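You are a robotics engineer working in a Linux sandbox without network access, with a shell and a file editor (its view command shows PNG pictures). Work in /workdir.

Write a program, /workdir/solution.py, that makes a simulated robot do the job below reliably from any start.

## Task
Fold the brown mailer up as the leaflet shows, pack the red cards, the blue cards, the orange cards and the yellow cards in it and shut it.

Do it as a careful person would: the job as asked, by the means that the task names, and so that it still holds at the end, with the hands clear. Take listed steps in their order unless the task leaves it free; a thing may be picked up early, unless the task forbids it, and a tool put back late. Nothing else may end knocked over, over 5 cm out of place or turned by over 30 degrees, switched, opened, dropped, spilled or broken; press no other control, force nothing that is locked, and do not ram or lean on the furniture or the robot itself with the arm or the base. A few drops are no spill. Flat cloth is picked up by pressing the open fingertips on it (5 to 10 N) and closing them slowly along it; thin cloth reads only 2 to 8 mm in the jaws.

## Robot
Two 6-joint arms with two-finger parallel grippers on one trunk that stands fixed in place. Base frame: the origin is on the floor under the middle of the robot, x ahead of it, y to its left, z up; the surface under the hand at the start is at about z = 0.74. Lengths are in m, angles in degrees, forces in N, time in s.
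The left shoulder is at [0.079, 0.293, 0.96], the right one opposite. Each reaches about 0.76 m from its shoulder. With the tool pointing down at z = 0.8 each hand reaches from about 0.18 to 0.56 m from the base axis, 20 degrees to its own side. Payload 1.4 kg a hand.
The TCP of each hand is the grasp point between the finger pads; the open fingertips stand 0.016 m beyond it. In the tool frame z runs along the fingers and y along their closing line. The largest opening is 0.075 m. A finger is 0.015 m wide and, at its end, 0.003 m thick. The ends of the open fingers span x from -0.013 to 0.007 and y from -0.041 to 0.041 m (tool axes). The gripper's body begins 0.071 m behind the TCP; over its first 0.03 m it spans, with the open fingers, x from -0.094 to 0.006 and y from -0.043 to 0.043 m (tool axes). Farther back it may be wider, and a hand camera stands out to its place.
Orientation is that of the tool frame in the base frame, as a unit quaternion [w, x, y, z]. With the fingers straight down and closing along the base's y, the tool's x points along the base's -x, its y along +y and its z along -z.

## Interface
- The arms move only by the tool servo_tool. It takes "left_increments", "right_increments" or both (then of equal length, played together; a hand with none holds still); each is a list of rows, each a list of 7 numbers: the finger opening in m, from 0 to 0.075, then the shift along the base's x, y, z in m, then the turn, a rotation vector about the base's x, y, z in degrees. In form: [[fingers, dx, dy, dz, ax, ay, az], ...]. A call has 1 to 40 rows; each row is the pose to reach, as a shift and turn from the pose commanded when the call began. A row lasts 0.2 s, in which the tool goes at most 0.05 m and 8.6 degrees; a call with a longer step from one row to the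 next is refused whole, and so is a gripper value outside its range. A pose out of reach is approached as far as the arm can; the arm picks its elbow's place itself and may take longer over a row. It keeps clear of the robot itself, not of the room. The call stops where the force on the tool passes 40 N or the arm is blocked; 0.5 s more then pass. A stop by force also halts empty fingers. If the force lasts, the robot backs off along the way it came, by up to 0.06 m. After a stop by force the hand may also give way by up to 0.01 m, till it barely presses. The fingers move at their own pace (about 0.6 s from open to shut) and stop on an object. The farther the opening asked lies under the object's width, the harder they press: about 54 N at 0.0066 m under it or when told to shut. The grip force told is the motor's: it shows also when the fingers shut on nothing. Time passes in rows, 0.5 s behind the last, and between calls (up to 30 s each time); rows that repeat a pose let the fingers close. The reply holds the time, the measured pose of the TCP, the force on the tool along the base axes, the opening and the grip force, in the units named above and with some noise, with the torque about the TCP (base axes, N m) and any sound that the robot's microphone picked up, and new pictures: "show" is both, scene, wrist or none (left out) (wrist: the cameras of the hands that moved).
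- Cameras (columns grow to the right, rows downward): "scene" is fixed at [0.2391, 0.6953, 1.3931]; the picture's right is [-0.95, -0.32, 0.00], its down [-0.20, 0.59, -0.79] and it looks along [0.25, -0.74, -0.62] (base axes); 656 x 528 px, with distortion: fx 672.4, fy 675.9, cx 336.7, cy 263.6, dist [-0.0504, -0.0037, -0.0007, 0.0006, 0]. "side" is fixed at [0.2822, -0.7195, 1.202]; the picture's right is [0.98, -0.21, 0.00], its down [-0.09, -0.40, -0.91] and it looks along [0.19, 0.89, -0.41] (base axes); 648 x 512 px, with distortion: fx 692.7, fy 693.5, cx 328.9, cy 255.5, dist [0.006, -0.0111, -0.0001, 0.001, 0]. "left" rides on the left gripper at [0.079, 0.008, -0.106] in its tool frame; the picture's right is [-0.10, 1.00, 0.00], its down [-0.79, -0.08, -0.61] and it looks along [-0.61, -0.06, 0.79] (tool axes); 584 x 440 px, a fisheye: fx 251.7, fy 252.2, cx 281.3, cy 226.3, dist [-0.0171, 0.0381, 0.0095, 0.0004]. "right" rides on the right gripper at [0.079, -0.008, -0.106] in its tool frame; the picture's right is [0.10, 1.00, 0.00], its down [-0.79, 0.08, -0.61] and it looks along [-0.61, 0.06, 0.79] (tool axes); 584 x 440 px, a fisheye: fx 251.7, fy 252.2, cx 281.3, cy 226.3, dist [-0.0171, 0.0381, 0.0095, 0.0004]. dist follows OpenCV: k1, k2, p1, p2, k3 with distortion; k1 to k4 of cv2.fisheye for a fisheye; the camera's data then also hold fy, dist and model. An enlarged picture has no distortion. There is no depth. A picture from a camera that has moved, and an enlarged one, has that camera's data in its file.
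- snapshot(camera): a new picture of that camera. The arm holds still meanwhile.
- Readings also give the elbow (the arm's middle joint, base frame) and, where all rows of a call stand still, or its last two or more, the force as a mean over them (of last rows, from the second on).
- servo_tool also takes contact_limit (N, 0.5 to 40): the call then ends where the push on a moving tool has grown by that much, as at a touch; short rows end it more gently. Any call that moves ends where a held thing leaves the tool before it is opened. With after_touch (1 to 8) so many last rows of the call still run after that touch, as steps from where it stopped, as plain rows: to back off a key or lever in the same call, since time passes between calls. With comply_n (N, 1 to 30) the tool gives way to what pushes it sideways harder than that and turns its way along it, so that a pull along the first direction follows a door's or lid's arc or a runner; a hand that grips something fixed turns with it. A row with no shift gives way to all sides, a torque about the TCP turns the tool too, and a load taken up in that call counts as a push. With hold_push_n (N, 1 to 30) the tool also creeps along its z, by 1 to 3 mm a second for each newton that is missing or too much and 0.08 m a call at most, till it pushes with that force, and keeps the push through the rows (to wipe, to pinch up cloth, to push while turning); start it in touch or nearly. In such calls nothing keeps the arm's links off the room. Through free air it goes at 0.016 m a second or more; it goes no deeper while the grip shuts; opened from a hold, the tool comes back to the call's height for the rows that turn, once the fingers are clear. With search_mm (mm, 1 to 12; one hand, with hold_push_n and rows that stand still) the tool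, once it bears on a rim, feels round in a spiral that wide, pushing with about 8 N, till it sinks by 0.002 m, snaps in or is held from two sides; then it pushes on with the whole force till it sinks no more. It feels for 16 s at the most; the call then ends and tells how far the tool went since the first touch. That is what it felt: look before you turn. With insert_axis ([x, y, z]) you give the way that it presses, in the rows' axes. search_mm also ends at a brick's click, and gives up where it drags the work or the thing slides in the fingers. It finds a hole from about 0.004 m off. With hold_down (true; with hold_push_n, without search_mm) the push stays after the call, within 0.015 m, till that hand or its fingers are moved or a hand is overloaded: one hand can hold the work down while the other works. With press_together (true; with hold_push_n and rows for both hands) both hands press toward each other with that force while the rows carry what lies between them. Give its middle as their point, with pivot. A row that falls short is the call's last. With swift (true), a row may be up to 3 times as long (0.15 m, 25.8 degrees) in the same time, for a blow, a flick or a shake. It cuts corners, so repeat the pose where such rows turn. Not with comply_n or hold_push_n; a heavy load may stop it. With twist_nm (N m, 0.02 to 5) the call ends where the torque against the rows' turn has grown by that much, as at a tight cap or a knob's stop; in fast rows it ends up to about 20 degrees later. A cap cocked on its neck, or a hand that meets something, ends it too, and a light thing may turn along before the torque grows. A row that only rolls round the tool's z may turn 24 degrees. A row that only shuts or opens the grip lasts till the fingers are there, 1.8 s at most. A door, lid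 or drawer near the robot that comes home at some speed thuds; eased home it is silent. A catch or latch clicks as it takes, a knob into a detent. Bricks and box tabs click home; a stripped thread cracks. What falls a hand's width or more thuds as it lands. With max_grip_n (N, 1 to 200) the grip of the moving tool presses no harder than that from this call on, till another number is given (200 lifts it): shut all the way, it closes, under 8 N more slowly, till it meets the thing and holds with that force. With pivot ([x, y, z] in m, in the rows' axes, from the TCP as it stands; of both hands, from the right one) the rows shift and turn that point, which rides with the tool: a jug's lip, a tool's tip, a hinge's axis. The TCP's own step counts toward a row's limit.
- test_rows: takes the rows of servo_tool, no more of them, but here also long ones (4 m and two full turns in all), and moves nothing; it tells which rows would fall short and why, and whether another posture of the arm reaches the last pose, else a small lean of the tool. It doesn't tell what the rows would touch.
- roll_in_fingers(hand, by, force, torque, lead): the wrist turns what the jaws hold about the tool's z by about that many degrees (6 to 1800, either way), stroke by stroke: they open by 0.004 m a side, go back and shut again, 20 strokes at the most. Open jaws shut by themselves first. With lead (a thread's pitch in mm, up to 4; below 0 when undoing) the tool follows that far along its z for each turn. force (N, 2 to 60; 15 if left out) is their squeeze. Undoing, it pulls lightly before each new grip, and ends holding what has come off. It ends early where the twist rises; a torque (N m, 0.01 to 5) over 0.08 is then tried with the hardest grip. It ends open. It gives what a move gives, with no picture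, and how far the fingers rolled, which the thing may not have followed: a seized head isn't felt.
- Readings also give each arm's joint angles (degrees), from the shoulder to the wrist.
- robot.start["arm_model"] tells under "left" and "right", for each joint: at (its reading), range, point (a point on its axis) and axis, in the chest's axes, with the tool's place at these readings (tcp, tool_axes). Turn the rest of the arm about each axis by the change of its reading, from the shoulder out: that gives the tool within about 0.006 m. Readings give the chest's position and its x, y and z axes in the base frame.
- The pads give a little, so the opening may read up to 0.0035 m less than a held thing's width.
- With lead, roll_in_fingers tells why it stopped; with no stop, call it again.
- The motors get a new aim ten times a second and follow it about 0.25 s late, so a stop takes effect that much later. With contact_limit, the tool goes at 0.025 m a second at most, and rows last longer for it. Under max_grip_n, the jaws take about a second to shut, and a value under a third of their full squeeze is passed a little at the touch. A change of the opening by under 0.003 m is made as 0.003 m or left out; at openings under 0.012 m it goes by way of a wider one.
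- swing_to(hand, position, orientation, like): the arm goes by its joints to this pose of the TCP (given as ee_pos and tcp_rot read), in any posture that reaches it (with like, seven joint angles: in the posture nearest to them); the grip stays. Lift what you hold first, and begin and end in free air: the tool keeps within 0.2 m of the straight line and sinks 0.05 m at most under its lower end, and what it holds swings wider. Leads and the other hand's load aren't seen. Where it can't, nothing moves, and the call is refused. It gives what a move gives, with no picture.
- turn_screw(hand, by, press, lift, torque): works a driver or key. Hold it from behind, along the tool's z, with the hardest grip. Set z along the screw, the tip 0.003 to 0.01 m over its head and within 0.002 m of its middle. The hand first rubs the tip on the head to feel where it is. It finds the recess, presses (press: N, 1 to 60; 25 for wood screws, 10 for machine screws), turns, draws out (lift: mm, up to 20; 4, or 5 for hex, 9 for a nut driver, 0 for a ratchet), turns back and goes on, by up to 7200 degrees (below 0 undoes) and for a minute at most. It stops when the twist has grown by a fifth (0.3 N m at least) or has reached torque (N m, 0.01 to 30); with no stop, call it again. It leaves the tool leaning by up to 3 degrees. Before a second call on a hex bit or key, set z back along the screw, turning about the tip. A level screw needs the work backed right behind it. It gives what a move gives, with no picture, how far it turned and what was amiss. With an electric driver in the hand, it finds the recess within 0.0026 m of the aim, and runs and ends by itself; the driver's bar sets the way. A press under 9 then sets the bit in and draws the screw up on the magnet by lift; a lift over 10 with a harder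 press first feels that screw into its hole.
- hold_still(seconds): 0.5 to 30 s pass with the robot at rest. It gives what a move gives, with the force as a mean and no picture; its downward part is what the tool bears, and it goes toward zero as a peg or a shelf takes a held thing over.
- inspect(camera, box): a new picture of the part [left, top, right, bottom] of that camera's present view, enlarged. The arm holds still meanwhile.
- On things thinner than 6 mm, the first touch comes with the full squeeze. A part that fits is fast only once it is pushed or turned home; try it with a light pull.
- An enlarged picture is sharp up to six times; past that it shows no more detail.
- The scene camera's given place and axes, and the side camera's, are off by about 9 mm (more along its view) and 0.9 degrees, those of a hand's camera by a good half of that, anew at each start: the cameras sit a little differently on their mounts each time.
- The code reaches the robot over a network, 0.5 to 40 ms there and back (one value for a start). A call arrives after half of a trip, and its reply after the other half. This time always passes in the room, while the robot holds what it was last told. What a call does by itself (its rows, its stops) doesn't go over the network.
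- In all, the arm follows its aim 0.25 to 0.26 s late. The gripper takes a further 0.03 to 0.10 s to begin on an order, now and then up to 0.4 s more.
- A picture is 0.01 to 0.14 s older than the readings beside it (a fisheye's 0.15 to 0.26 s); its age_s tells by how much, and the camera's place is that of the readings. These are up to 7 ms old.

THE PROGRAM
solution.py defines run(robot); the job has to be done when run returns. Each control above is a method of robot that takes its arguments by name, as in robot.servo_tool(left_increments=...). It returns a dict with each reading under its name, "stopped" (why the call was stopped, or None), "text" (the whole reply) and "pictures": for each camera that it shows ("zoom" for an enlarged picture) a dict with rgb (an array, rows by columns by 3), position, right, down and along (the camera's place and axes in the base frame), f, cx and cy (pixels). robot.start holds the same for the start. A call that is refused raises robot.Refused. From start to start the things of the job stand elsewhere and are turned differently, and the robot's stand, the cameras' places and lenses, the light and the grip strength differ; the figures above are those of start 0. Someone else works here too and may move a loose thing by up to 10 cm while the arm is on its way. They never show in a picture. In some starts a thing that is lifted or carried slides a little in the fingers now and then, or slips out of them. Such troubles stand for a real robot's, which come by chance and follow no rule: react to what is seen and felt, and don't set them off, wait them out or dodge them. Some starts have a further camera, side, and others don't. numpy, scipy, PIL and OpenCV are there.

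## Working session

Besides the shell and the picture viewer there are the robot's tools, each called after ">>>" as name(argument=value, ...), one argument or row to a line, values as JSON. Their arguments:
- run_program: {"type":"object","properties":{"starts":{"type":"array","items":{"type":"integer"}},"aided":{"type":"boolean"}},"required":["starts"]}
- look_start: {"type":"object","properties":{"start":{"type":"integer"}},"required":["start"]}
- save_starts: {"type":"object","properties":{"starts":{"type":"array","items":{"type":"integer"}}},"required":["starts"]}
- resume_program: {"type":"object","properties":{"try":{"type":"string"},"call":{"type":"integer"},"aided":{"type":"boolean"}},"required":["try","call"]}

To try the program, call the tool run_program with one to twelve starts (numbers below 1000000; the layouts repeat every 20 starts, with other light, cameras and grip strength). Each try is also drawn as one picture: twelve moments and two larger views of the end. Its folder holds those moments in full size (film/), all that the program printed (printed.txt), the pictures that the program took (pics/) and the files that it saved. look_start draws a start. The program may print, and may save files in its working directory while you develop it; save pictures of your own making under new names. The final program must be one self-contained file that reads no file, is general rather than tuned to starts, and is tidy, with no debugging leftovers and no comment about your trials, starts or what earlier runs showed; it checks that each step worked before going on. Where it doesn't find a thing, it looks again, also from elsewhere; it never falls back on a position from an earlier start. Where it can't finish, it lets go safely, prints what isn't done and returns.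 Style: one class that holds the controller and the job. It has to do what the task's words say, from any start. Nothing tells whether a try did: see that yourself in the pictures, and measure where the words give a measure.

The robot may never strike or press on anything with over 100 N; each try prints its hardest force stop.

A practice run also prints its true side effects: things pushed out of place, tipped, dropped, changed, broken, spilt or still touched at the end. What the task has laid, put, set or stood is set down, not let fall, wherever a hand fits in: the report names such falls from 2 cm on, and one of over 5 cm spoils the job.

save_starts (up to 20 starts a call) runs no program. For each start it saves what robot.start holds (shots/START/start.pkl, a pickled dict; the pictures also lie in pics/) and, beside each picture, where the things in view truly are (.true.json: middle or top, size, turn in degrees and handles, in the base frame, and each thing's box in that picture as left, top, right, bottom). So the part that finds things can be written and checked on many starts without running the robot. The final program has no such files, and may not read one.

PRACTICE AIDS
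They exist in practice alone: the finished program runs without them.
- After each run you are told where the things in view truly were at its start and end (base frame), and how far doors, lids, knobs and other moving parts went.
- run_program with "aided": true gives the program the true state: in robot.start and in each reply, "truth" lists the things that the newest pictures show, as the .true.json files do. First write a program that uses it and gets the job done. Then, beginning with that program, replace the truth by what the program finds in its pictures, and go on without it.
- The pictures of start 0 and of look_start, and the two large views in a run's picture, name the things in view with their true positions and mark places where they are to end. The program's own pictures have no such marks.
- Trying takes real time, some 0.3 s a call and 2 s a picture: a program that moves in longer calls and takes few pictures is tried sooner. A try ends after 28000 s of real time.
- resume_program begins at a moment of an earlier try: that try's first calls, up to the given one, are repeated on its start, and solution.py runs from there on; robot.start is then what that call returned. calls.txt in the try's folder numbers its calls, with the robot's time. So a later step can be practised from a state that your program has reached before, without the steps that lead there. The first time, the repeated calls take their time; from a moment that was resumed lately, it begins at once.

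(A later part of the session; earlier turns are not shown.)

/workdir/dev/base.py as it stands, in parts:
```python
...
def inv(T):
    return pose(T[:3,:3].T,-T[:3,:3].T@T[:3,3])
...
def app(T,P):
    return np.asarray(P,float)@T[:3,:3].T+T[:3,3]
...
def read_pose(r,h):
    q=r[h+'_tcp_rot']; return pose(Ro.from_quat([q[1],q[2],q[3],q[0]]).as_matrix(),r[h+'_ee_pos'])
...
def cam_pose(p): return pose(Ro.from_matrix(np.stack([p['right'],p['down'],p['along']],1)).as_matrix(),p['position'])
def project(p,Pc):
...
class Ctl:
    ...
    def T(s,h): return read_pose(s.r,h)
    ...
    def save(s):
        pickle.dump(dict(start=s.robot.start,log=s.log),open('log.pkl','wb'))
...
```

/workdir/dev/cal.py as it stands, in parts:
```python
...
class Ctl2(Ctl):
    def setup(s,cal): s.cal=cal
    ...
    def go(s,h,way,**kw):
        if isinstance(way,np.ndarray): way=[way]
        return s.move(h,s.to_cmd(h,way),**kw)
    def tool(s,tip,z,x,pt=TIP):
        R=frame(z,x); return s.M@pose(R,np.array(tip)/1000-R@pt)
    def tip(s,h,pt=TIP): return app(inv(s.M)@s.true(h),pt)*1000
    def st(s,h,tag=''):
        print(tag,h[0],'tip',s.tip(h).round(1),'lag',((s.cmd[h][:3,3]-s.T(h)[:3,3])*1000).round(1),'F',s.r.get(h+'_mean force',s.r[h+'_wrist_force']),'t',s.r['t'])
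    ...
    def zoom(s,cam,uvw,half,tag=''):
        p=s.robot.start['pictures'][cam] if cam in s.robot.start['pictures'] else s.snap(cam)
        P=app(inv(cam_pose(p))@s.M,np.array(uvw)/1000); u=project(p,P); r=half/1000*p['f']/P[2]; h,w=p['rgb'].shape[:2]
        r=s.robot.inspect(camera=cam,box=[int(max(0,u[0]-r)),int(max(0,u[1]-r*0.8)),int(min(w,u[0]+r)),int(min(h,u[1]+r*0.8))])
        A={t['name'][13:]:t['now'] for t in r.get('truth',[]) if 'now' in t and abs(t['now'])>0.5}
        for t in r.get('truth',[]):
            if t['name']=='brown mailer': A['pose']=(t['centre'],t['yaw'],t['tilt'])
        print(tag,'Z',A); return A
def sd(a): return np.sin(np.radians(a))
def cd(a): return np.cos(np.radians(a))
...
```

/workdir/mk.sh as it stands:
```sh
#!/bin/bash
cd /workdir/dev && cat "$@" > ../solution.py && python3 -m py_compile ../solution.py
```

```bash
cd /workdir && cat >> dev/cal.py <<'E'
def tipzoom(c,h,pt,half=45):
    p=c.robot.start['pictures'][h]; m=inv(read_pose(c.robot.start,h))@cam_pose(p); u=project(p,app(inv(m),pt))
    r=c.robot.inspect(camera=h,box=[int(u[0]-half),int(u[1]-half*0.75),int(u[0]+half),int(u[1]+half*0.75)])
    return {t['name'][13:]:t['now'] for t in r.get('truth',[]) if 'now' in t and abs(t['now'])>0.25}
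E
cat > dev/e4.py <<'E'
def run(robot):
    c=Ctl2(robot); K=pickle.load(open('/workdir/dev/cal.pkl','rb'))[14]; c.setup(K); c.M=K['M']
    zl=[0,-sd(15),-cd(15)]; xl=[-1,0,0]
    c.go('left',[c.tool([88,60,120],zl,xl),c.tool([88,60,10],zl,xl)],grip=0,rest=2)
    c.go('left',c.tool([88,60,-45],zl,xl),step=0.006,rest=3); c.st('left')
    g=0.04; pt=np.array([-0.003,-g/2,0.016]); u=88; xr=[-1,0,0]
    def S(t): print(t,c.tip('right',pt).round(1),((c.cmd['right'][:3,3]-c.T('right')[:3,3])*1000).round(1),c.r['right_mean force'],tipzoom(c,'right',pt))
    c.go('right',c.tool([u,-160,120],[0,0,-1],xr,pt),grip=g)
    for tilt in (45,20):
        zr=[0,sd(tilt),-cd(tilt)]; P=lambda v,w:c.tool([u,v,w],zr,xr,pt)
        c.go('right',[P(-160,50),P(-160,10)],rest=2)
        c.go('right',P(-160,-9),step=0.004,rest=3); S(tilt)
        w0=c.tip('right',pt)[2]
        c.go('right',P(-135,w0-4),step=0.004,rest=3); S('push')
        c.go('right',P(-115,w0-2),step=0.004,rest=3); S('push')
        for w in (6,12,18,24,30,40):
            c.go('right',P(-115+w*0.3,w0+w),step=0.003,rest=3); S(w)
        c.go('right',[P(-175,w0+25)],rest=2); S('rel'); A=c.zoom('scene',[88,-130,20],90,'rel')
        if A.get('right back ear',0)>5: break
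    c.save()
E
./mk.sh base.py cal.py e4.py; python3 dev/mock.py 14 2>&1 | tail -3
```

```text
  File "<string>", line 181, in run
  File "<string>", line 176, in S
KeyError: 'right_mean force'
```

>>> run_program(
  starts=[14],
  aided=true,
)

```text
start 14: the program ran to its end; ended at 56 s after 47 calls; force stops 0; side effects: mailer back is still touched; picture: runs/011_start14/film.png
truly, at the start (base frame, m): brown mailer middle [0.387, -0.012, 0.741], turned -91.0 degrees; red cards middle [0.493, 0.213, 0.749], turned 0.0 degrees; brown mailer inside top [0.391, -0.012, 0.743], turned -91.0 degrees; blue cards middle [0.595, -0.2, 0.749], turned 2.0 degrees; orange cards middle [0.585, 0.191, 0.749], turned 10.0 degrees; yellow cards middle [0.673, -0.243, 0.749], turned -17.0 degrees; pink ticket roll middle [0.288, -0.433, 0.755], turned -65.0 degrees; pink ticket roll middle [0.36, -0.432, 0.755], turned -15.0 degrees; pink ticket roll middle [0.422, -0.388, 0.755], turned 10.0 degrees; pink ticket roll middle [0.284, -0.36, 0.755], turned -90.0 degrees; pink ticket roll middle [0.356, -0.358, 0.755], turned -40.0 degrees; peg stand middle [0.547, -0.39, 0.767], turned -90.0 degrees; brown mailer right inner wall middle [0.384, -0.198, 0.741], turned to 0.0 degrees (shut 90.0, open 0.0); brown mailer left inner wall middle [0.391, 0.175, 0.741], turned to 0.0 degrees (shut 90.0, open 0.0); brown mailer right wall top middle [0.385, -0.167, 0.741], turned to 0.0 degrees (shut 90.0, open 0.0); brown mailer left wall top middle [0.39, 0.143, 0.741], turned to 0.0 degrees (shut 90.0, open 0.0)
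truly, at the end (base frame, m): brown mailer middle [0.389, -0.012, 0.742], turned -91.0 degrees; red cards middle [0.493, 0.213, 0.749], turned 0.0 degrees; brown mailer inside top [0.393, -0.012, 0.743], turned -91.0 degrees; blue cards middle [0.595, -0.2, 0.749], turned 2.0 degrees; orange cards middle [0.585, 0.191, 0.749], turned 10.0 degrees; yellow cards middle [0.673, -0.243, 0.749], turned -17.0 degrees; brown mailer left back ear middle [0.483, 0.105, 0.742], turned to 0.0 degrees (shut 90.0, open 0.0); brown mailer right back ear middle [0.478, -0.131, 0.749], turned to 14.6 degrees (shut 90.0, open 0.0); brown mailer back wall middle [0.482, -0.014, 0.741], turned to -0.0 degrees (shut 90.0, open 0.0); brown mailer right wall top middle [0.386, -0.167, 0.742], turned to -0.0 degrees (shut 90.0, open 0.0); brown mailer right inner wall middle [0.385, -0.199, 0.742], turned to -0.0 degrees (shut 90.0, open 0.0); brown mailer right outer wall middle [0.387, -0.134, 0.742], turned to -0.0 degrees (shut 90.0, open 0.0); brown mailer left outer wall middle [0.391, 0.111, 0.742], turned to 0.0 degrees (shut 90.0, open 0.0); brown mailer left lid wing middle [0.577, 0.088, 0.742], turned to 0.0 degrees (shut 90.0, open 0.0); brown mailer lid middle [0.573, -0.015, 0.741], turned to 0.0 degrees (shut 90.0, open 0.0); brown mailer right lid wing middle [0.573, -0.119, 0.742], turned to 0.0 degrees (shut 90.0, open 0.0)
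truly, parts that move: brown mailer right inner wall turns from 90 (shut) to 0 (open) degrees: 0 at the start, 0 to 0 on the way, -0 at the end; brown mailer left inner wall turns from 90 (shut) to 0 (open) degrees: 0 at the start, 0 to 0 on the way, -0 at the end; brown mailer right wall top turns from 90 (shut) to 0 (open) degrees: 0 at the start, 0 to 0 on the way, -0 at the end; brown mailer left wall top turns from 90 (shut) to 0 (open) degrees: 0 at the start, 0 to 0 on the way, -0 at the end; brown mailer left back ear turns from 90 (shut) to 0 (open) degrees: 0 at the start, 0 to 0 on the way, 0 at the end; brown mailer back wall turns from 90 (shut) to 0 (open) degrees: -0 at the start, -0 to -0 on the way, -0 at the end; brown mailer left outer wall turns from 90 (shut) to 0 (open) degrees: 0 at the start, 0 to 0 on the way, 0 at the end; brown mailer left lid wing turns from 90 (shut) to 0 (open) degrees: 0 at the start, 0 to 0 on the way, 0 at the end
 l tip [87.  58.6 -4.4] lag [  0.7   1.  -41. ] F [-6.07, 4.83, 13.76] t 8.3
45 [  89.1 -161.2   -2.2] [-1.1  1.2 -6.9] [-2.66, -0.36, 3.51] {}
push [  93.4 -147.5   -2.3] [-5.5 12.4 -4. ] [1.41, -5.29, 3.55] {}
push [  93.9 -145.4   -2.1] [-6.3 29.3 -1.9] [-1.82, -9.49, 5.21] {}
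6 [  93.9 -145.1   -1.5] [-6.2 30.1  5.7] [1.46, -9.32, 1.59] {}
12 [  93.9 -145.1   -1. ] [-6.  31.5 11.4] [0.97, -8.96, 0.57] {}
18 [  94.  -144.8    0. ] [-6.1 32.8 16.4] [2.45, -8.33, -0.98] {'right back ear': 0.5}
24 [  93.9 -144.7    5.1] [-6.1 34.2 17.4] [-0.42, -8.06, -0.96] {'right back ear': 5.4}
30 [  83.4 -109.6   22. ] [4.1 2.9 5.9] [0.49, 0.2, -1.01] {}
40 [  86.8 -106.    33. ] [0.9 2.4 4.8] [0.63, -0.28, -1.32] {}
rel [  84.2 -176.6   22.7] [3.7 1.4 0.1] [-3.31, 0.79, 1.05] {}
rel Z {'pose': ([0.389, -0.012, 0.742], -91.0, 0)}
20 [  88.3 -159.2   -2.6] [-0.4 -0.8 -6.6] [0.88, -1.07, 3.83] {}
push [  88.5 -147.2   -2.6] [-0.8 11.5 -3.5] [-3.77, -3.57, 2.23] {}
push [  88.7 -145.3   -2.7] [-0.9 28.7 -0.4] [-3.47, -6.7, 2.81] {}
6 [  88.5 -145.2   -1.5] [-0.7 30.2  6.7] [-2.07, -6.63, 0.03] {'right back ear': 0.4}
12 [  88.9 -145.     0.9] [-1.2 31.8 10.3] [-0.28, -6.14, -0.32] {'right back ear': 2.8}
18 [  88.7 -144.6    5.2] [-1.  33.  12.2] [0.41, -6.29, -0.99] {'right back ear': 6.9}
24 [  88.7 -143.3   13.4] [-1.  33.6 10. ] [0.92, -6.15, -0.1] {'right back ear': 14.6}
30 [  88.7 -141.8   18.7] [-1.  33.8 10.7] [0.13, -6.31, 0.51] {'right back ear': 20.1}
40 [  88.7 -133.9   33.7] [-0.9 28.9  5.5] [-0.18, -5.22, 1.56] {'right back ear': 37.0}
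rel [  87.7 -176.1   19.6] [-0.2  0.9  2.8] [4.95, 0.52, -1.13] {'right back ear': 14.6}
rel Z {'right back ear': 14.6, 'pose': ([0.389, -0.012, 0.742], -91.0, 0)}
```

```bash
cd /workdir && ls . dev tmp runs && cat mk.sh && cat dev/base.py
```

```text
.:
__pycache__
dev
mk.sh
pics
runs
shots
solution.py
start0
tmp

dev:
a1.py
a2.py
a3.py
a4.py
a5.py
a6.py
a7.py
base.py
cal.pkl
cal.py
colmodel.pkl
e1.py
e2.py
e3.py
e4.py
mock.py
model.py

runs:
002_start0
003_start0
004_start14
004_start2
004_start5
005_start14
006_start14
007_start14
008_start14
009_start14
010_start14
011_start14

tmp:
a1.pkl
col2.pkl
geo.py
log.pkl
m1.png
m2.png
mont.py
r1.png
r2.png
rect.py
#!/bin/bash
cd /workdir/dev && cat "$@" > ../solution.py && python3 -m py_compile ../solution.py
import numpy as np, cv2, pickle, time
from scipy.spatial.transform import Rotation as Ro
np.set_printoptions(precision=4,suppress=True,linewidth=160)
def unit(v):
    v=np.asarray(v,float); return v/np.linalg.norm(v)
def rot(v):
    return cv2.Rodrigues(np.asarray(v,float))[0]
def rvec(R):
    return Ro.from_matrix(R).as_rotvec()
def pose(R,p):
    T=np.eye(4); T[:3,:3]=R; T[:3,3]=p; return T
def inv(T):
    return pose(T[:3,:3].T,-T[:3,:3].T@T[:3,3])
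def about(axis,point,ang):
    R=rot(np.asarray(axis,float)*ang); point=np.asarray(point,float); return pose(R,point-R@point)
def app(T,P):
    return np.asarray(P,float)@T[:3,:3].T+T[:3,3]
def frame(z,x):
    z=unit(z); x=np.asarray(x,float); x=unit(x-z*(x@z)); return np.stack([x,np.cross(z,x),z],1)
def read_pose(r,h):
    q=r[h+'_tcp_rot']; return pose(Ro.from_quat([q[1],q[2],q[3],q[0]]).as_matrix(),r[h+'_ee_pos'])
J=[0,1,3,4,5,6]
class Kin:
    def __init__(s,start,h):
        m=start['arm_model'][h]; C=pose(np.array(start['chest axes']).T,start['chest position'])
        s.at=np.radians(np.array(m['at'])[J]); s.lim=np.radians(np.array(m['range'])[J])
        s.pt=app(C,np.array(m['point'])[J]); s.ax=np.array([unit(a) for a in np.array(m['axis'])[J]])@C[:3,:3].T
        s.T0=C@pose(Ro.from_matrix(np.array(m['tool_axes']).T).as_matrix(),m['tcp'])
    def chain(s,q):
        T=np.eye(4); P=[];A=[];Ts=[]
        for i in range(6):
            P.append(app(T,s.pt[i])); A.append(T[:3,:3]@s.ax[i])
            T=T@about(s.ax[i],s.pt[i],q[i]-s.at[i]); Ts.append(T)
        return T@s.T0,np.array(P),np.array(A),Ts
    def fk(s,q): return s.chain(q)[0]
    def jac(s,q):
        T,P,A,_=s.chain(q); return T,np.vstack([np.cross(A,T[:3,3]-P).T,A.T])
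    def ik(s,T,q):
        q=np.array(q,float)
        for it in range(60):
            F,Jm=s.jac(q); e=np.r_[T[:3,3]-F[:3,3],rvec(T[:3,:3]@F[:3,:3].T)]
            if np.abs(e).max()<1e-5: break
            d=np.linalg.solve(Jm.T@Jm+1e-5*np.eye(6),Jm.T@e); d*=min(1,0.4/np.abs(d).max()); q+=d
        return q,np.abs(e).max()<1e-3
    def margin(s,q): return np.degrees(np.minimum(q-s.lim[:,0],s.lim[:,1]-q))
def joints(r,h): return np.radians(np.array(r[h+'_joint angles'])[J])
def cam_pose(p): return pose(Ro.from_matrix(np.stack([p['right'],p['down'],p['along']],1)).as_matrix(),p['position'])
def project(p,Pc):
    Pc=np.asarray(Pc,float); x,y,z=Pc[...,0],Pc[...,1],Pc[...,2]
    mod=p.get('model'); d=p.get('dist')
    if mod=='fisheye':
        r=np.hypot(x,y)+1e-12; t=np.arctan2(r,z); t2=t*t
        k=t*(1+t2*(d[0]+t2*(d[1]+t2*(d[2]+t2*d[3]))))/r; a,b=x*k,y*k
    else:
        z=np.maximum(z,1e-4); a,b=x/z,y/z
        if mod is not None:
            r2=np.minimum(a*a+b*b,1.5); k=1+r2*(d[0]+r2*(d[1]+r2*d[4]))
            a,b=a*k+2*d[2]*a*b+d[3]*(r2+2*a*a),b*k+d[2]*(r2+2*b*b)+2*d[3]*a*b
    return np.stack([p['cx']+p['f']*a,p['cy']+p.get('fy',p['f'])*b],-1)
def rays(p,uv):
    uv=np.asarray(uv,float); a=(uv[...,0]-p['cx'])/p['f']; b=(uv[...,1]-p['cy'])/p.get('fy',p['f'])
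    mod=p.get('model'); d=p.get('dist')
    if mod=='fisheye':
        r=np.hypot(a,b)+1e-12; t=r.copy()
        for _ in range(12):
            t2=t*t; t=t-(t*(1+t2*(d[0]+t2*(d[1]+t2*(d[2]+t2*d[3]))))-r)/(1+t2*(3*d[0]+t2*(5*d[1]+t2*(7*d[2]+9*t2*d[3]))))
        return np.stack([a/r*np.sin(t),b/r*np.sin(t),np.cos(t)],-1)
    x,y=a,b
    if mod is not None:
        for _ in range(6):
            r2=x*x+y*y; k=1+r2*(d[0]+r2*(d[1]+r2*d[4]))
            x,y=(a-2*d[2]*x*y-d[3]*(r2+2*x*x))/k,(b-d[2]*(r2+2*y*y)-2*d[3]*x*y)/k
    v=np.stack([x,y,np.ones_like(x)],-1); return v/np.linalg.norm(v,axis=-1,keepdims=True)
HANDS=('left','right')
class Ctl:
    def __init__(s,robot):
        s.robot=robot; s.r=robot.start
        s.kin={h:Kin(robot.start,h) for h in HANDS} if 'arm_model' in robot.start else None
        s.cmd={h:read_pose(s.r,h) for h in HANDS}; s.grip={h:s.r[h+'_grip_width'] for h in HANDS}; s.log=[]
    def T(s,h): return read_pose(s.r,h)
    def q(s,h): return joints(s.r,h)
    def rows(s,h,way,grip,step,turn):
        out=[]; A=s.cmd[h]
        for B in way:
            dv=rvec(B[:3,:3]@A[:3,:3].T); dp=B[:3,3]-A[:3,3]
            n=max(1,int(np.ceil(max(np.linalg.norm(dp)/step,np.degrees(np.linalg.norm(dv))/turn)-1e-6)))
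            for i in range(1,n+1): out.append(pose(rot(dv*i/n)@A[:3,:3],A[:3,3]+dp*i/n))
            A=B
        return out
    def play(s,paths,grip=None,**kw):
        n=max(len(p) for p in paths.values()); grip=grip or {}
        for k in range(0,n,40):
            args={}
            for h,p in paths.items():
                p=(p+[p[-1]]*(n-len(p)))[k:k+40]; C=s.cmd[h]; g=grip.get(h,s.grip[h]); s.grip[h]=g
                args[h+'_increments']=[[g]+list(map(float,T[:3,3]-C[:3,3]))+list(map(float,np.degrees(rvec(T[:3,:3]@C[:3,:3].T)))) for T in p]
                s.cmd[h]=p[-1]
            s.r=s.robot.servo_tool(**args,**kw)
            odd=[l for l in s.r['text'].split('\n') if not l.startswith(('t:','left_','right_','chest','left joints allow','right joints allow'))]
            if odd: print('NOTE',odd)
            if s.r['stopped'] or any('short' in l for l in odd):
                for h in paths: s.cmd[h]=s.T(h)
                return False
        return True
    def move(s,h,way,grip=None,step=0.03,turn=7,rest=0,**kw):
        if isinstance(way,np.ndarray): way=[way]
        p=s.rows(h,way,grip,step,turn); p+= [p[-1]]*rest
        return s.play({h:p},None if grip is None else {h:grip},**kw)
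    def snap(s,cam,tag=None):
        r=s.robot.snapshot(camera=cam); p=r['pictures'][cam]
        s.log.append(dict(cam=cam,tag=tag,pic=p,r={k:v for k,v in s.r.items() if k not in('pictures','text')},truth=r.get('truth'),cmd=dict(s.cmd))); return p
    def save(s):
        pickle.dump(dict(start=s.robot.start,log=s.log),open('log.pkl','wb'))
    def mailer_truth(s,r=None):
        for t in (r or s.robot.start)['truth']:
            if t['name']=='brown mailer':
                return pose(rot([0,0,np.radians(t['yaw']+90)]),[t['centre'][0],t['centre'][1],0.7415])
```

```bash
cd /workdir && cat dev/model.py dev/cal.py dev/e4.py
```

```text
TH=0.0015
def _mirror(P): return [(u,-v) for u,v in P]
def make_panels():
    P={}
    def add(name,parent,axis,point,poly): P[name]=dict(parent=parent,axis=axis and np.array(axis,float),point=point and np.array(point,float)/1000,poly=np.array(poly,float)/1000)
    add('base',None,None,None,[(-64,-93.3),(64,-93.3),(64,93.3),(-64,93.3)])
    notch=[(-121.7+11*np.cos(a),11*np.sin(a)) for a in np.radians(np.linspace(90,-90,7))]
    add('front','base',(0,1,0),(-64,0,0),[(-64,-90),(-64,90),(-121.7,90)]+notch+[(-121.7,-90)])
    add('back','base',(0,-1,0),(64,0,0),[(64,-90),(122.3,-90),(122.3,90),(64,90)])
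    add('lid','back',(0,-1,0),(122.3,0,0),[(122.3,-82),(246.6,-82),(246.6,82),(122.3,82)])
    arc=[(278+20*np.cos(a),57+20*np.sin(a)) for a in np.radians(np.linspace(0,90,5))]
    add('flap','lid',(0,-1,0),(246.6,0,0),[(246.6,-77)]+_mirror(arc)[::-1]+arc+[(246.6,77)])
    for n,s in (('L',1),('R',-1)):
        m=(lambda p:p) if s>0 else (lambda p:_mirror(p)[::-1])
        ear=[(67.3,90),(120,90),(117,126),(104,148.7),(71,148.7),(67.3,145)]
        add('bear'+n,'back',(s,0,0),(0,s*90,0),m(ear))
        add('fear'+n,'front',(s,0,0),(0,s*90,0),m([(-u,v) for u,v in ear][::-1]))
        add('outer'+n,'base',(s,0,0),(0,s*93.3,0),m([(-65.5,93.3),(65.5,93.3),(65.5,151.3),(-65.5,151.3)]))
        add('top'+n,'outer'+n,(s,0,0),(0,s*151.3,0),m([(-61.5,151.3),(61.5,151.3),(61.2,158.1),(-61.2,158.1)]))
        tab=[(46,213.2),(43.5,216.6),(24,216.6),(21.5,213.2)]
        add('inner'+n,'top'+n,(s,0,0),(0,s*158.1,0),m([(-61.2,158.1),(61.2,158.1),(58.5,213.2)]+tab+[(-u,v) for u,v in tab][::-1]+[(-58.5,213.2)]))
        add('wing'+n,'lid',(s,0,0),(0,s*82,0),m([(124,82),(240,82),(224,130),(177,130),(160,122.3),(143,111),(131,98)]))
    return P
PANELS=make_panels()
SLOTS=[np.array([(a*20.5,b*83.7),(a*47,b*83.7),(a*47,b*88.3),(a*20.5,b*88.3)])/1000 for a in (1,-1) for b in (1,-1)]
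def panel_poses(ang):
    T={}
    for n,p in PANELS.items():
        T[n]=np.eye(4) if p['parent'] is None else T[p['parent']]@about(p['axis'],p['point'],np.radians(ang.get(n,0)))
    return T
def inside(poly,pts):
    x,y=pts[:,0,None],pts[:,1,None]; a=poly; b=np.roll(poly,-1,0)
    c=((a[:,1]>y)!=(b[:,1]>y))&(x<(b[:,0]-a[:,0])*(y-a[:,1])/(b[:,1]-a[:,1]+1e-12)+a[:,0])
    return c.sum(1)%2==1
def flat_mask(pts):
    m=np.zeros(len(pts),bool)
    for p in PANELS.values(): m|=inside(p['poly'],pts)
    for s in SLOTS: m&=~inside(s,pts)
    return m
def flat_edges(step=0.004):
    P=[];N=[];ID=[]
    for k,poly in [(n,p['poly']) for n,p in PANELS.items()]+[('slot%d'%i,s) for i,s in enumerate(SLOTS)]:
        for j,(a,b) in enumerate(zip(poly,np.roll(poly,-1,0))):
            L=np.linalg.norm(b-a); n=max(1,int(L/step)); t=(np.arange(n)+0.5)/n; pts=a+t[:,None]*(b-a); nn=np.array([b[1]-a[1],a[0]-b[0]])/L
            for s in (1,-1):
                ok=(np.abs(pts[:,1])<0.214)&flat_mask(pts-s*nn*0.001)&~flat_mask(pts+s*nn*0.001)&~flat_mask(pts+s*nn*0.004)
                P+=list(pts[ok]);N+=[s*nn]*ok.sum();ID+=[(k,j)]*ok.sum()
    return np.c_[P,np.full(len(P),TH)],np.c_[N,np.zeros(len(N))],ID
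FLAT=flat_edges()
def sample(img,uv):
    sh=uv.shape[:-1]; m=uv.reshape(-1,1,2).astype(np.float32)
    out=[cv2.remap(img,m[i:i+30000,:,0],m[i:i+30000,:,1],cv2.INTER_LINEAR,borderMode=cv2.BORDER_CONSTANT,borderValue=0) for i in range(0,len(m),30000)]
    return np.concatenate(out).reshape(sh+img.shape[2:])
def cardness(rgb):
    f=cv2.GaussianBlur(rgb.astype(np.float32),(0,0),0.7); R,G,B=f[...,0],f[...,1],f[...,2]
    a=(R-G)/(R+G+8); b=(G-B)/(G+B+8)
    return (a>0.045)&(a<0.19)&(b>0.06)&(b<0.33)&(R>45)
def coarse_flat(p,C,z=0.743,guess=None):
    S=0.004; xs=np.arange(0.0,0.9,S); ys=np.arange(-0.55,0.55,S)
    X,Y=np.meshgrid(xs,ys,indexing='ij'); Pc=app(inv(C),np.stack([X,Y,np.full_like(X,z)],-1)); uv=project(p,Pc)
    f=p['rgb'].astype(np.float32); green=(f[...,1]>f[...,0]*1.02)&(f[...,1]>f[...,2]*0.95)&(f[...,1]>30)
    m=sample(cardness(p['rgb']).astype(np.float32)-green.astype(np.float32),uv)*(Pc[...,2]>0.01)
    best=None; n=85; g=np.arange(-n,n+1)*S; GX,GY=np.meshgrid(g,g,indexing='ij')
    base=flat_mask(np.c_[GX.ravel(),GY.ravel()]).reshape(GX.shape).astype(np.uint8)
    t0=(2*base.astype(np.float32)-1)*(cv2.distanceTransform(1-base,cv2.DIST_L2,3)<7)*np.where(cv2.distanceTransform(base,cv2.DIST_L2,3)<7,1,0.4)
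    mp=cv2.copyMakeBorder(m,n,n,n,n,cv2.BORDER_CONSTANT,value=0)
    for yaw in np.arange(-45,46,3) if guess is None else guess+np.arange(-12,13,2):
        t=cv2.warpAffine(t0.astype(np.float32),cv2.getRotationMatrix2D((n,n),float(yaw),1),t0.shape)
        s=cv2.matchTemplate(mp,t,cv2.TM_CCORR); i,j=np.unravel_index(s.argmax(),s.shape)
        if best is None or s[i,j]>best[0]: best=(s[i,j],pose(rot([0,0,np.radians(yaw)]),[xs[i],ys[j],z-TH]))
    return best
def fit_flat(p,X,reach=(20,14,10,7,5,4,3,3),dbg=None):
    P,N,ID=FLAT; f=cv2.GaussianBlur(p['rgb'].astype(np.float32),(0,0),0.8); R=f[...,0]; card=cardness(p['rgb']).astype(np.float32)
    h,w=R.shape
    for rc in reach:
        Pc=app(X,P); uv=project(p,Pc); tv=project(p,app(X,P+np.cross(N,[0,0,1])*1e-4))-uv; nv=project(p,app(X,P+N*1e-4))-uv
        n=np.c_[tv[:,1],-tv[:,0]]; n/=np.linalg.norm(n,axis=1,keepdims=True)+1e-12; n*=np.sign((n*nv).sum(1))[:,None]
        s=np.arange(-rc-4,rc+4.01,0.5); L=uv[:,None]+s[None,:,None]*n[:,None]
        v=sample(R,L); cd=sample(card,L)
        g=(v[:,6:-10]-v[:,10:-6])/(v[:,2:-14]+10)*(cd[:,2:-14]>0.5)*(v[:,12:-4]<0.85*v[:,2:-14]); ss=s[8:-8]
        k=(np.minimum(g,0.25)*(g>=np.roll(g,1,1))*(g>=np.roll(g,-1,1))*(1-0.4*np.abs(ss)/rc)).argmax(1); i=np.arange(len(k)); k=np.clip(k,1,len(ss)-2)
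        a,b,c=g[i,k-1],g[i,k],g[i,k+1]; d=ss[k]+0.5*np.clip(0.5*(a-c)/(a-2*b+c-1e-9),-1,1)
        ok=(b>0.1)&(Pc[:,2]>0)&(uv[:,0]>5)&(uv[:,0]<w-5)&(uv[:,1]>5)&(uv[:,1]<h-5)
        if p.get('model')=='fisheye': ok&=np.hypot(uv[:,0]-p['cx'],uv[:,1]-p['cy'])<285
        if ok.sum()<30: return X,0,None
        tgt=uv+n*d[:,None]
        for it in range(4):
            Pc=app(X,P[ok]); u0=project(p,Pc); r=((tgt[ok]-u0)*n[ok]).sum(1)
            Jm=np.stack([((project(p,Pc+(np.cross(e[3:],Pc)+e[:3])*1e-5)-u0)*n[ok]).sum(1)/1e-5 for e in np.eye(6)],1)
            sg=max(0.5,rc/5); W=1/(1+(r/sg)**2)**(1 if rc>5 else 2)
            H=Jm.T@(Jm*W[:,None]); dx=np.linalg.solve(H+np.diag([1e4]*3+[1e3]*3),Jm.T@(W*r)); X=pose(rot(dx[3:]),dx[:3])@X
    good=np.abs(r)<0.8
    if dbg is not None: dbg.update(uv=uv,ok=ok,r=r,tgt=tgt,n=n,scale=np.abs((n*nv).sum(1))/1e-4)
    return X,int(good.sum()),H
from scipy.optimize import least_squares
def grav(k,q):
    T,P,A,Ts=k.chain(q)
    com=np.array([P[1],(P[1]+P[2])/2,(P[2]+P[3])/2,(P[3]+P[4])/2,(P[4]+P[5])/2,app(T,[-0.035,0,-0.10])]); m=np.array([0.2,1.47,0.98,0.47,0.40,0.75])*9.81
    out=np.zeros(6)
    for i in range(6):
        d=((com[i:]-P[i])*m[i:,None]).sum(0); out[i]=A[i][1]*d[0]-A[i][0]*d[1]
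    return out
def se(x): return pose(rot(x[3:]),x[:3])
SAG=np.radians([0,0.04,0.14,0.5,0.5,0.5])
TIP=np.array([-0.003,0,0.016])
class Ctl2(Ctl):
    def setup(s,cal): s.cal=cal
    def true_q(s,h,q): return q+s.cal[h][:6]+(SAG+s.cal[h][6:12])*grav(s.kin[h],q)
    def true(s,h):
        q,_=s.kin[h].ik(s.T(h),s.q(h)); return s.kin[h].fk(s.true_q(h,q))
    def to_cmd(s,h,way):
        k=s.kin[h]; q=s.q(h); out=[]
        for T in way:
            q,ok=k.ik(T,q); m=k.margin(q)
            qr=q-(s.true_q(h,q)-q); out.append(k.fk(qr))
        return out
    def go(s,h,way,**kw):
        if isinstance(way,np.ndarray): way=[way]
        return s.move(h,s.to_cmd(h,way),**kw)
    def tool(s,tip,z,x,pt=TIP):
        R=frame(z,x); return s.M@pose(R,np.array(tip)/1000-R@pt)
    def tip(s,h,pt=TIP): return app(inv(s.M)@s.true(h),pt)*1000
    def st(s,h,tag=''):
        print(tag,h[0],'tip',s.tip(h).round(1),'lag',((s.cmd[h][:3,3]-s.T(h)[:3,3])*1000).round(1),'F',s.r.get(h+'_mean force',s.r[h+'_wrist_force']),'t',s.r['t'])
    def truth(s,cams=('scene',),tag=''):
        A={}
        for c in cams:
            s.snap(c,tag)
            for t in s.log[-1]['truth'] or []:
                if 'now' in t: A[t['name'][13:]]=t['now']
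                if t['name']=='brown mailer': A['pose']=(t['centre'],t['yaw'],t['tilt'])
        print(tag,'TRUTH',{k:v for k,v in A.items() if k=='pose' or abs(v)>0.5}); return A
    def zoom(s,cam,uvw,half,tag=''):
        p=s.robot.start['pictures'][cam] if cam in s.robot.start['pictures'] else s.snap(cam)
        P=app(inv(cam_pose(p))@s.M,np.array(uvw)/1000); u=project(p,P); r=half/1000*p['f']/P[2]; h,w=p['rgb'].shape[:2]
        r=s.robot.inspect(camera=cam,box=[int(max(0,u[0]-r)),int(max(0,u[1]-r*0.8)),int(min(w,u[0]+r)),int(min(h,u[1]+r*0.8))])
        A={t['name'][13:]:t['now'] for t in r.get('truth',[]) if 'now' in t and abs(t['now'])>0.5}
        for t in r.get('truth',[]):
            if t['name']=='brown mailer': A['pose']=(t['centre'],t['yaw'],t['tilt'])
        print(tag,'Z',A); return A
def sd(a): return np.sin(np.radians(a))
def cd(a): return np.cos(np.radians(a))
def tipzoom(c,h,pt,half=45):
    p=c.robot.start['pictures'][h]; m=inv(read_pose(c.robot.start,h))@cam_pose(p); u=project(p,app(inv(m),pt))
    r=c.robot.inspect(camera=h,box=[int(u[0]-half),int(u[1]-half*0.75),int(u[0]+half),int(u[1]+half*0.75)])
    return {t['name'][13:]:t['now'] for t in r.get('truth',[]) if 'now' in t and abs(t['now'])>0.25}
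def run(robot):
    c=Ctl2(robot); K=pickle.load(open('/workdir/dev/cal.pkl','rb'))[14]; c.setup(K); c.M=K['M']
    zl=[0,-sd(15),-cd(15)]; xl=[-1,0,0]
    c.go('left',[c.tool([88,60,120],zl,xl),c.tool([88,60,10],zl,xl)],grip=0,rest=2)
    c.go('left',c.tool([88,60,-45],zl,xl),step=0.006,rest=3); c.st('left')
    g=0.04; pt=np.array([-0.003,-g/2,0.016]); u=88; xr=[-1,0,0]
    def S(t): print(t,c.tip('right',pt).round(1),((c.cmd['right'][:3,3]-c.T('right')[:3,3])*1000).round(1),c.r['right_mean force'],tipzoom(c,'right',pt))
    c.go('right',c.tool([u,-160,120],[0,0,-1],xr,pt),grip=g)
    for tilt in (45,20):
        zr=[0,sd(tilt),-cd(tilt)]; P=lambda v,w:c.tool([u,v,w],zr,xr,pt)
        c.go('right',[P(-160,50),P(-160,10)],rest=2)
        c.go('right',P(-160,-9),step=0.004,rest=3); S(tilt)
        w0=c.tip('right',pt)[2]
        c.go('right',P(-135,w0-4),step=0.004,rest=3); S('push')
        c.go('right',P(-115,w0-2),step=0.004,rest=3); S('push')
        for w in (6,12,18,24,30,40):
            c.go('right',P(-115+w*0.3,w0+w),step=0.003,rest=3); S(w)
        c.go('right',[P(-175,w0+25)],rest=2); S('rel'); A=c.zoom('scene',[88,-130,20],90,'rel')
        if A.get('right back ear',0)>5: break
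    c.save()
```

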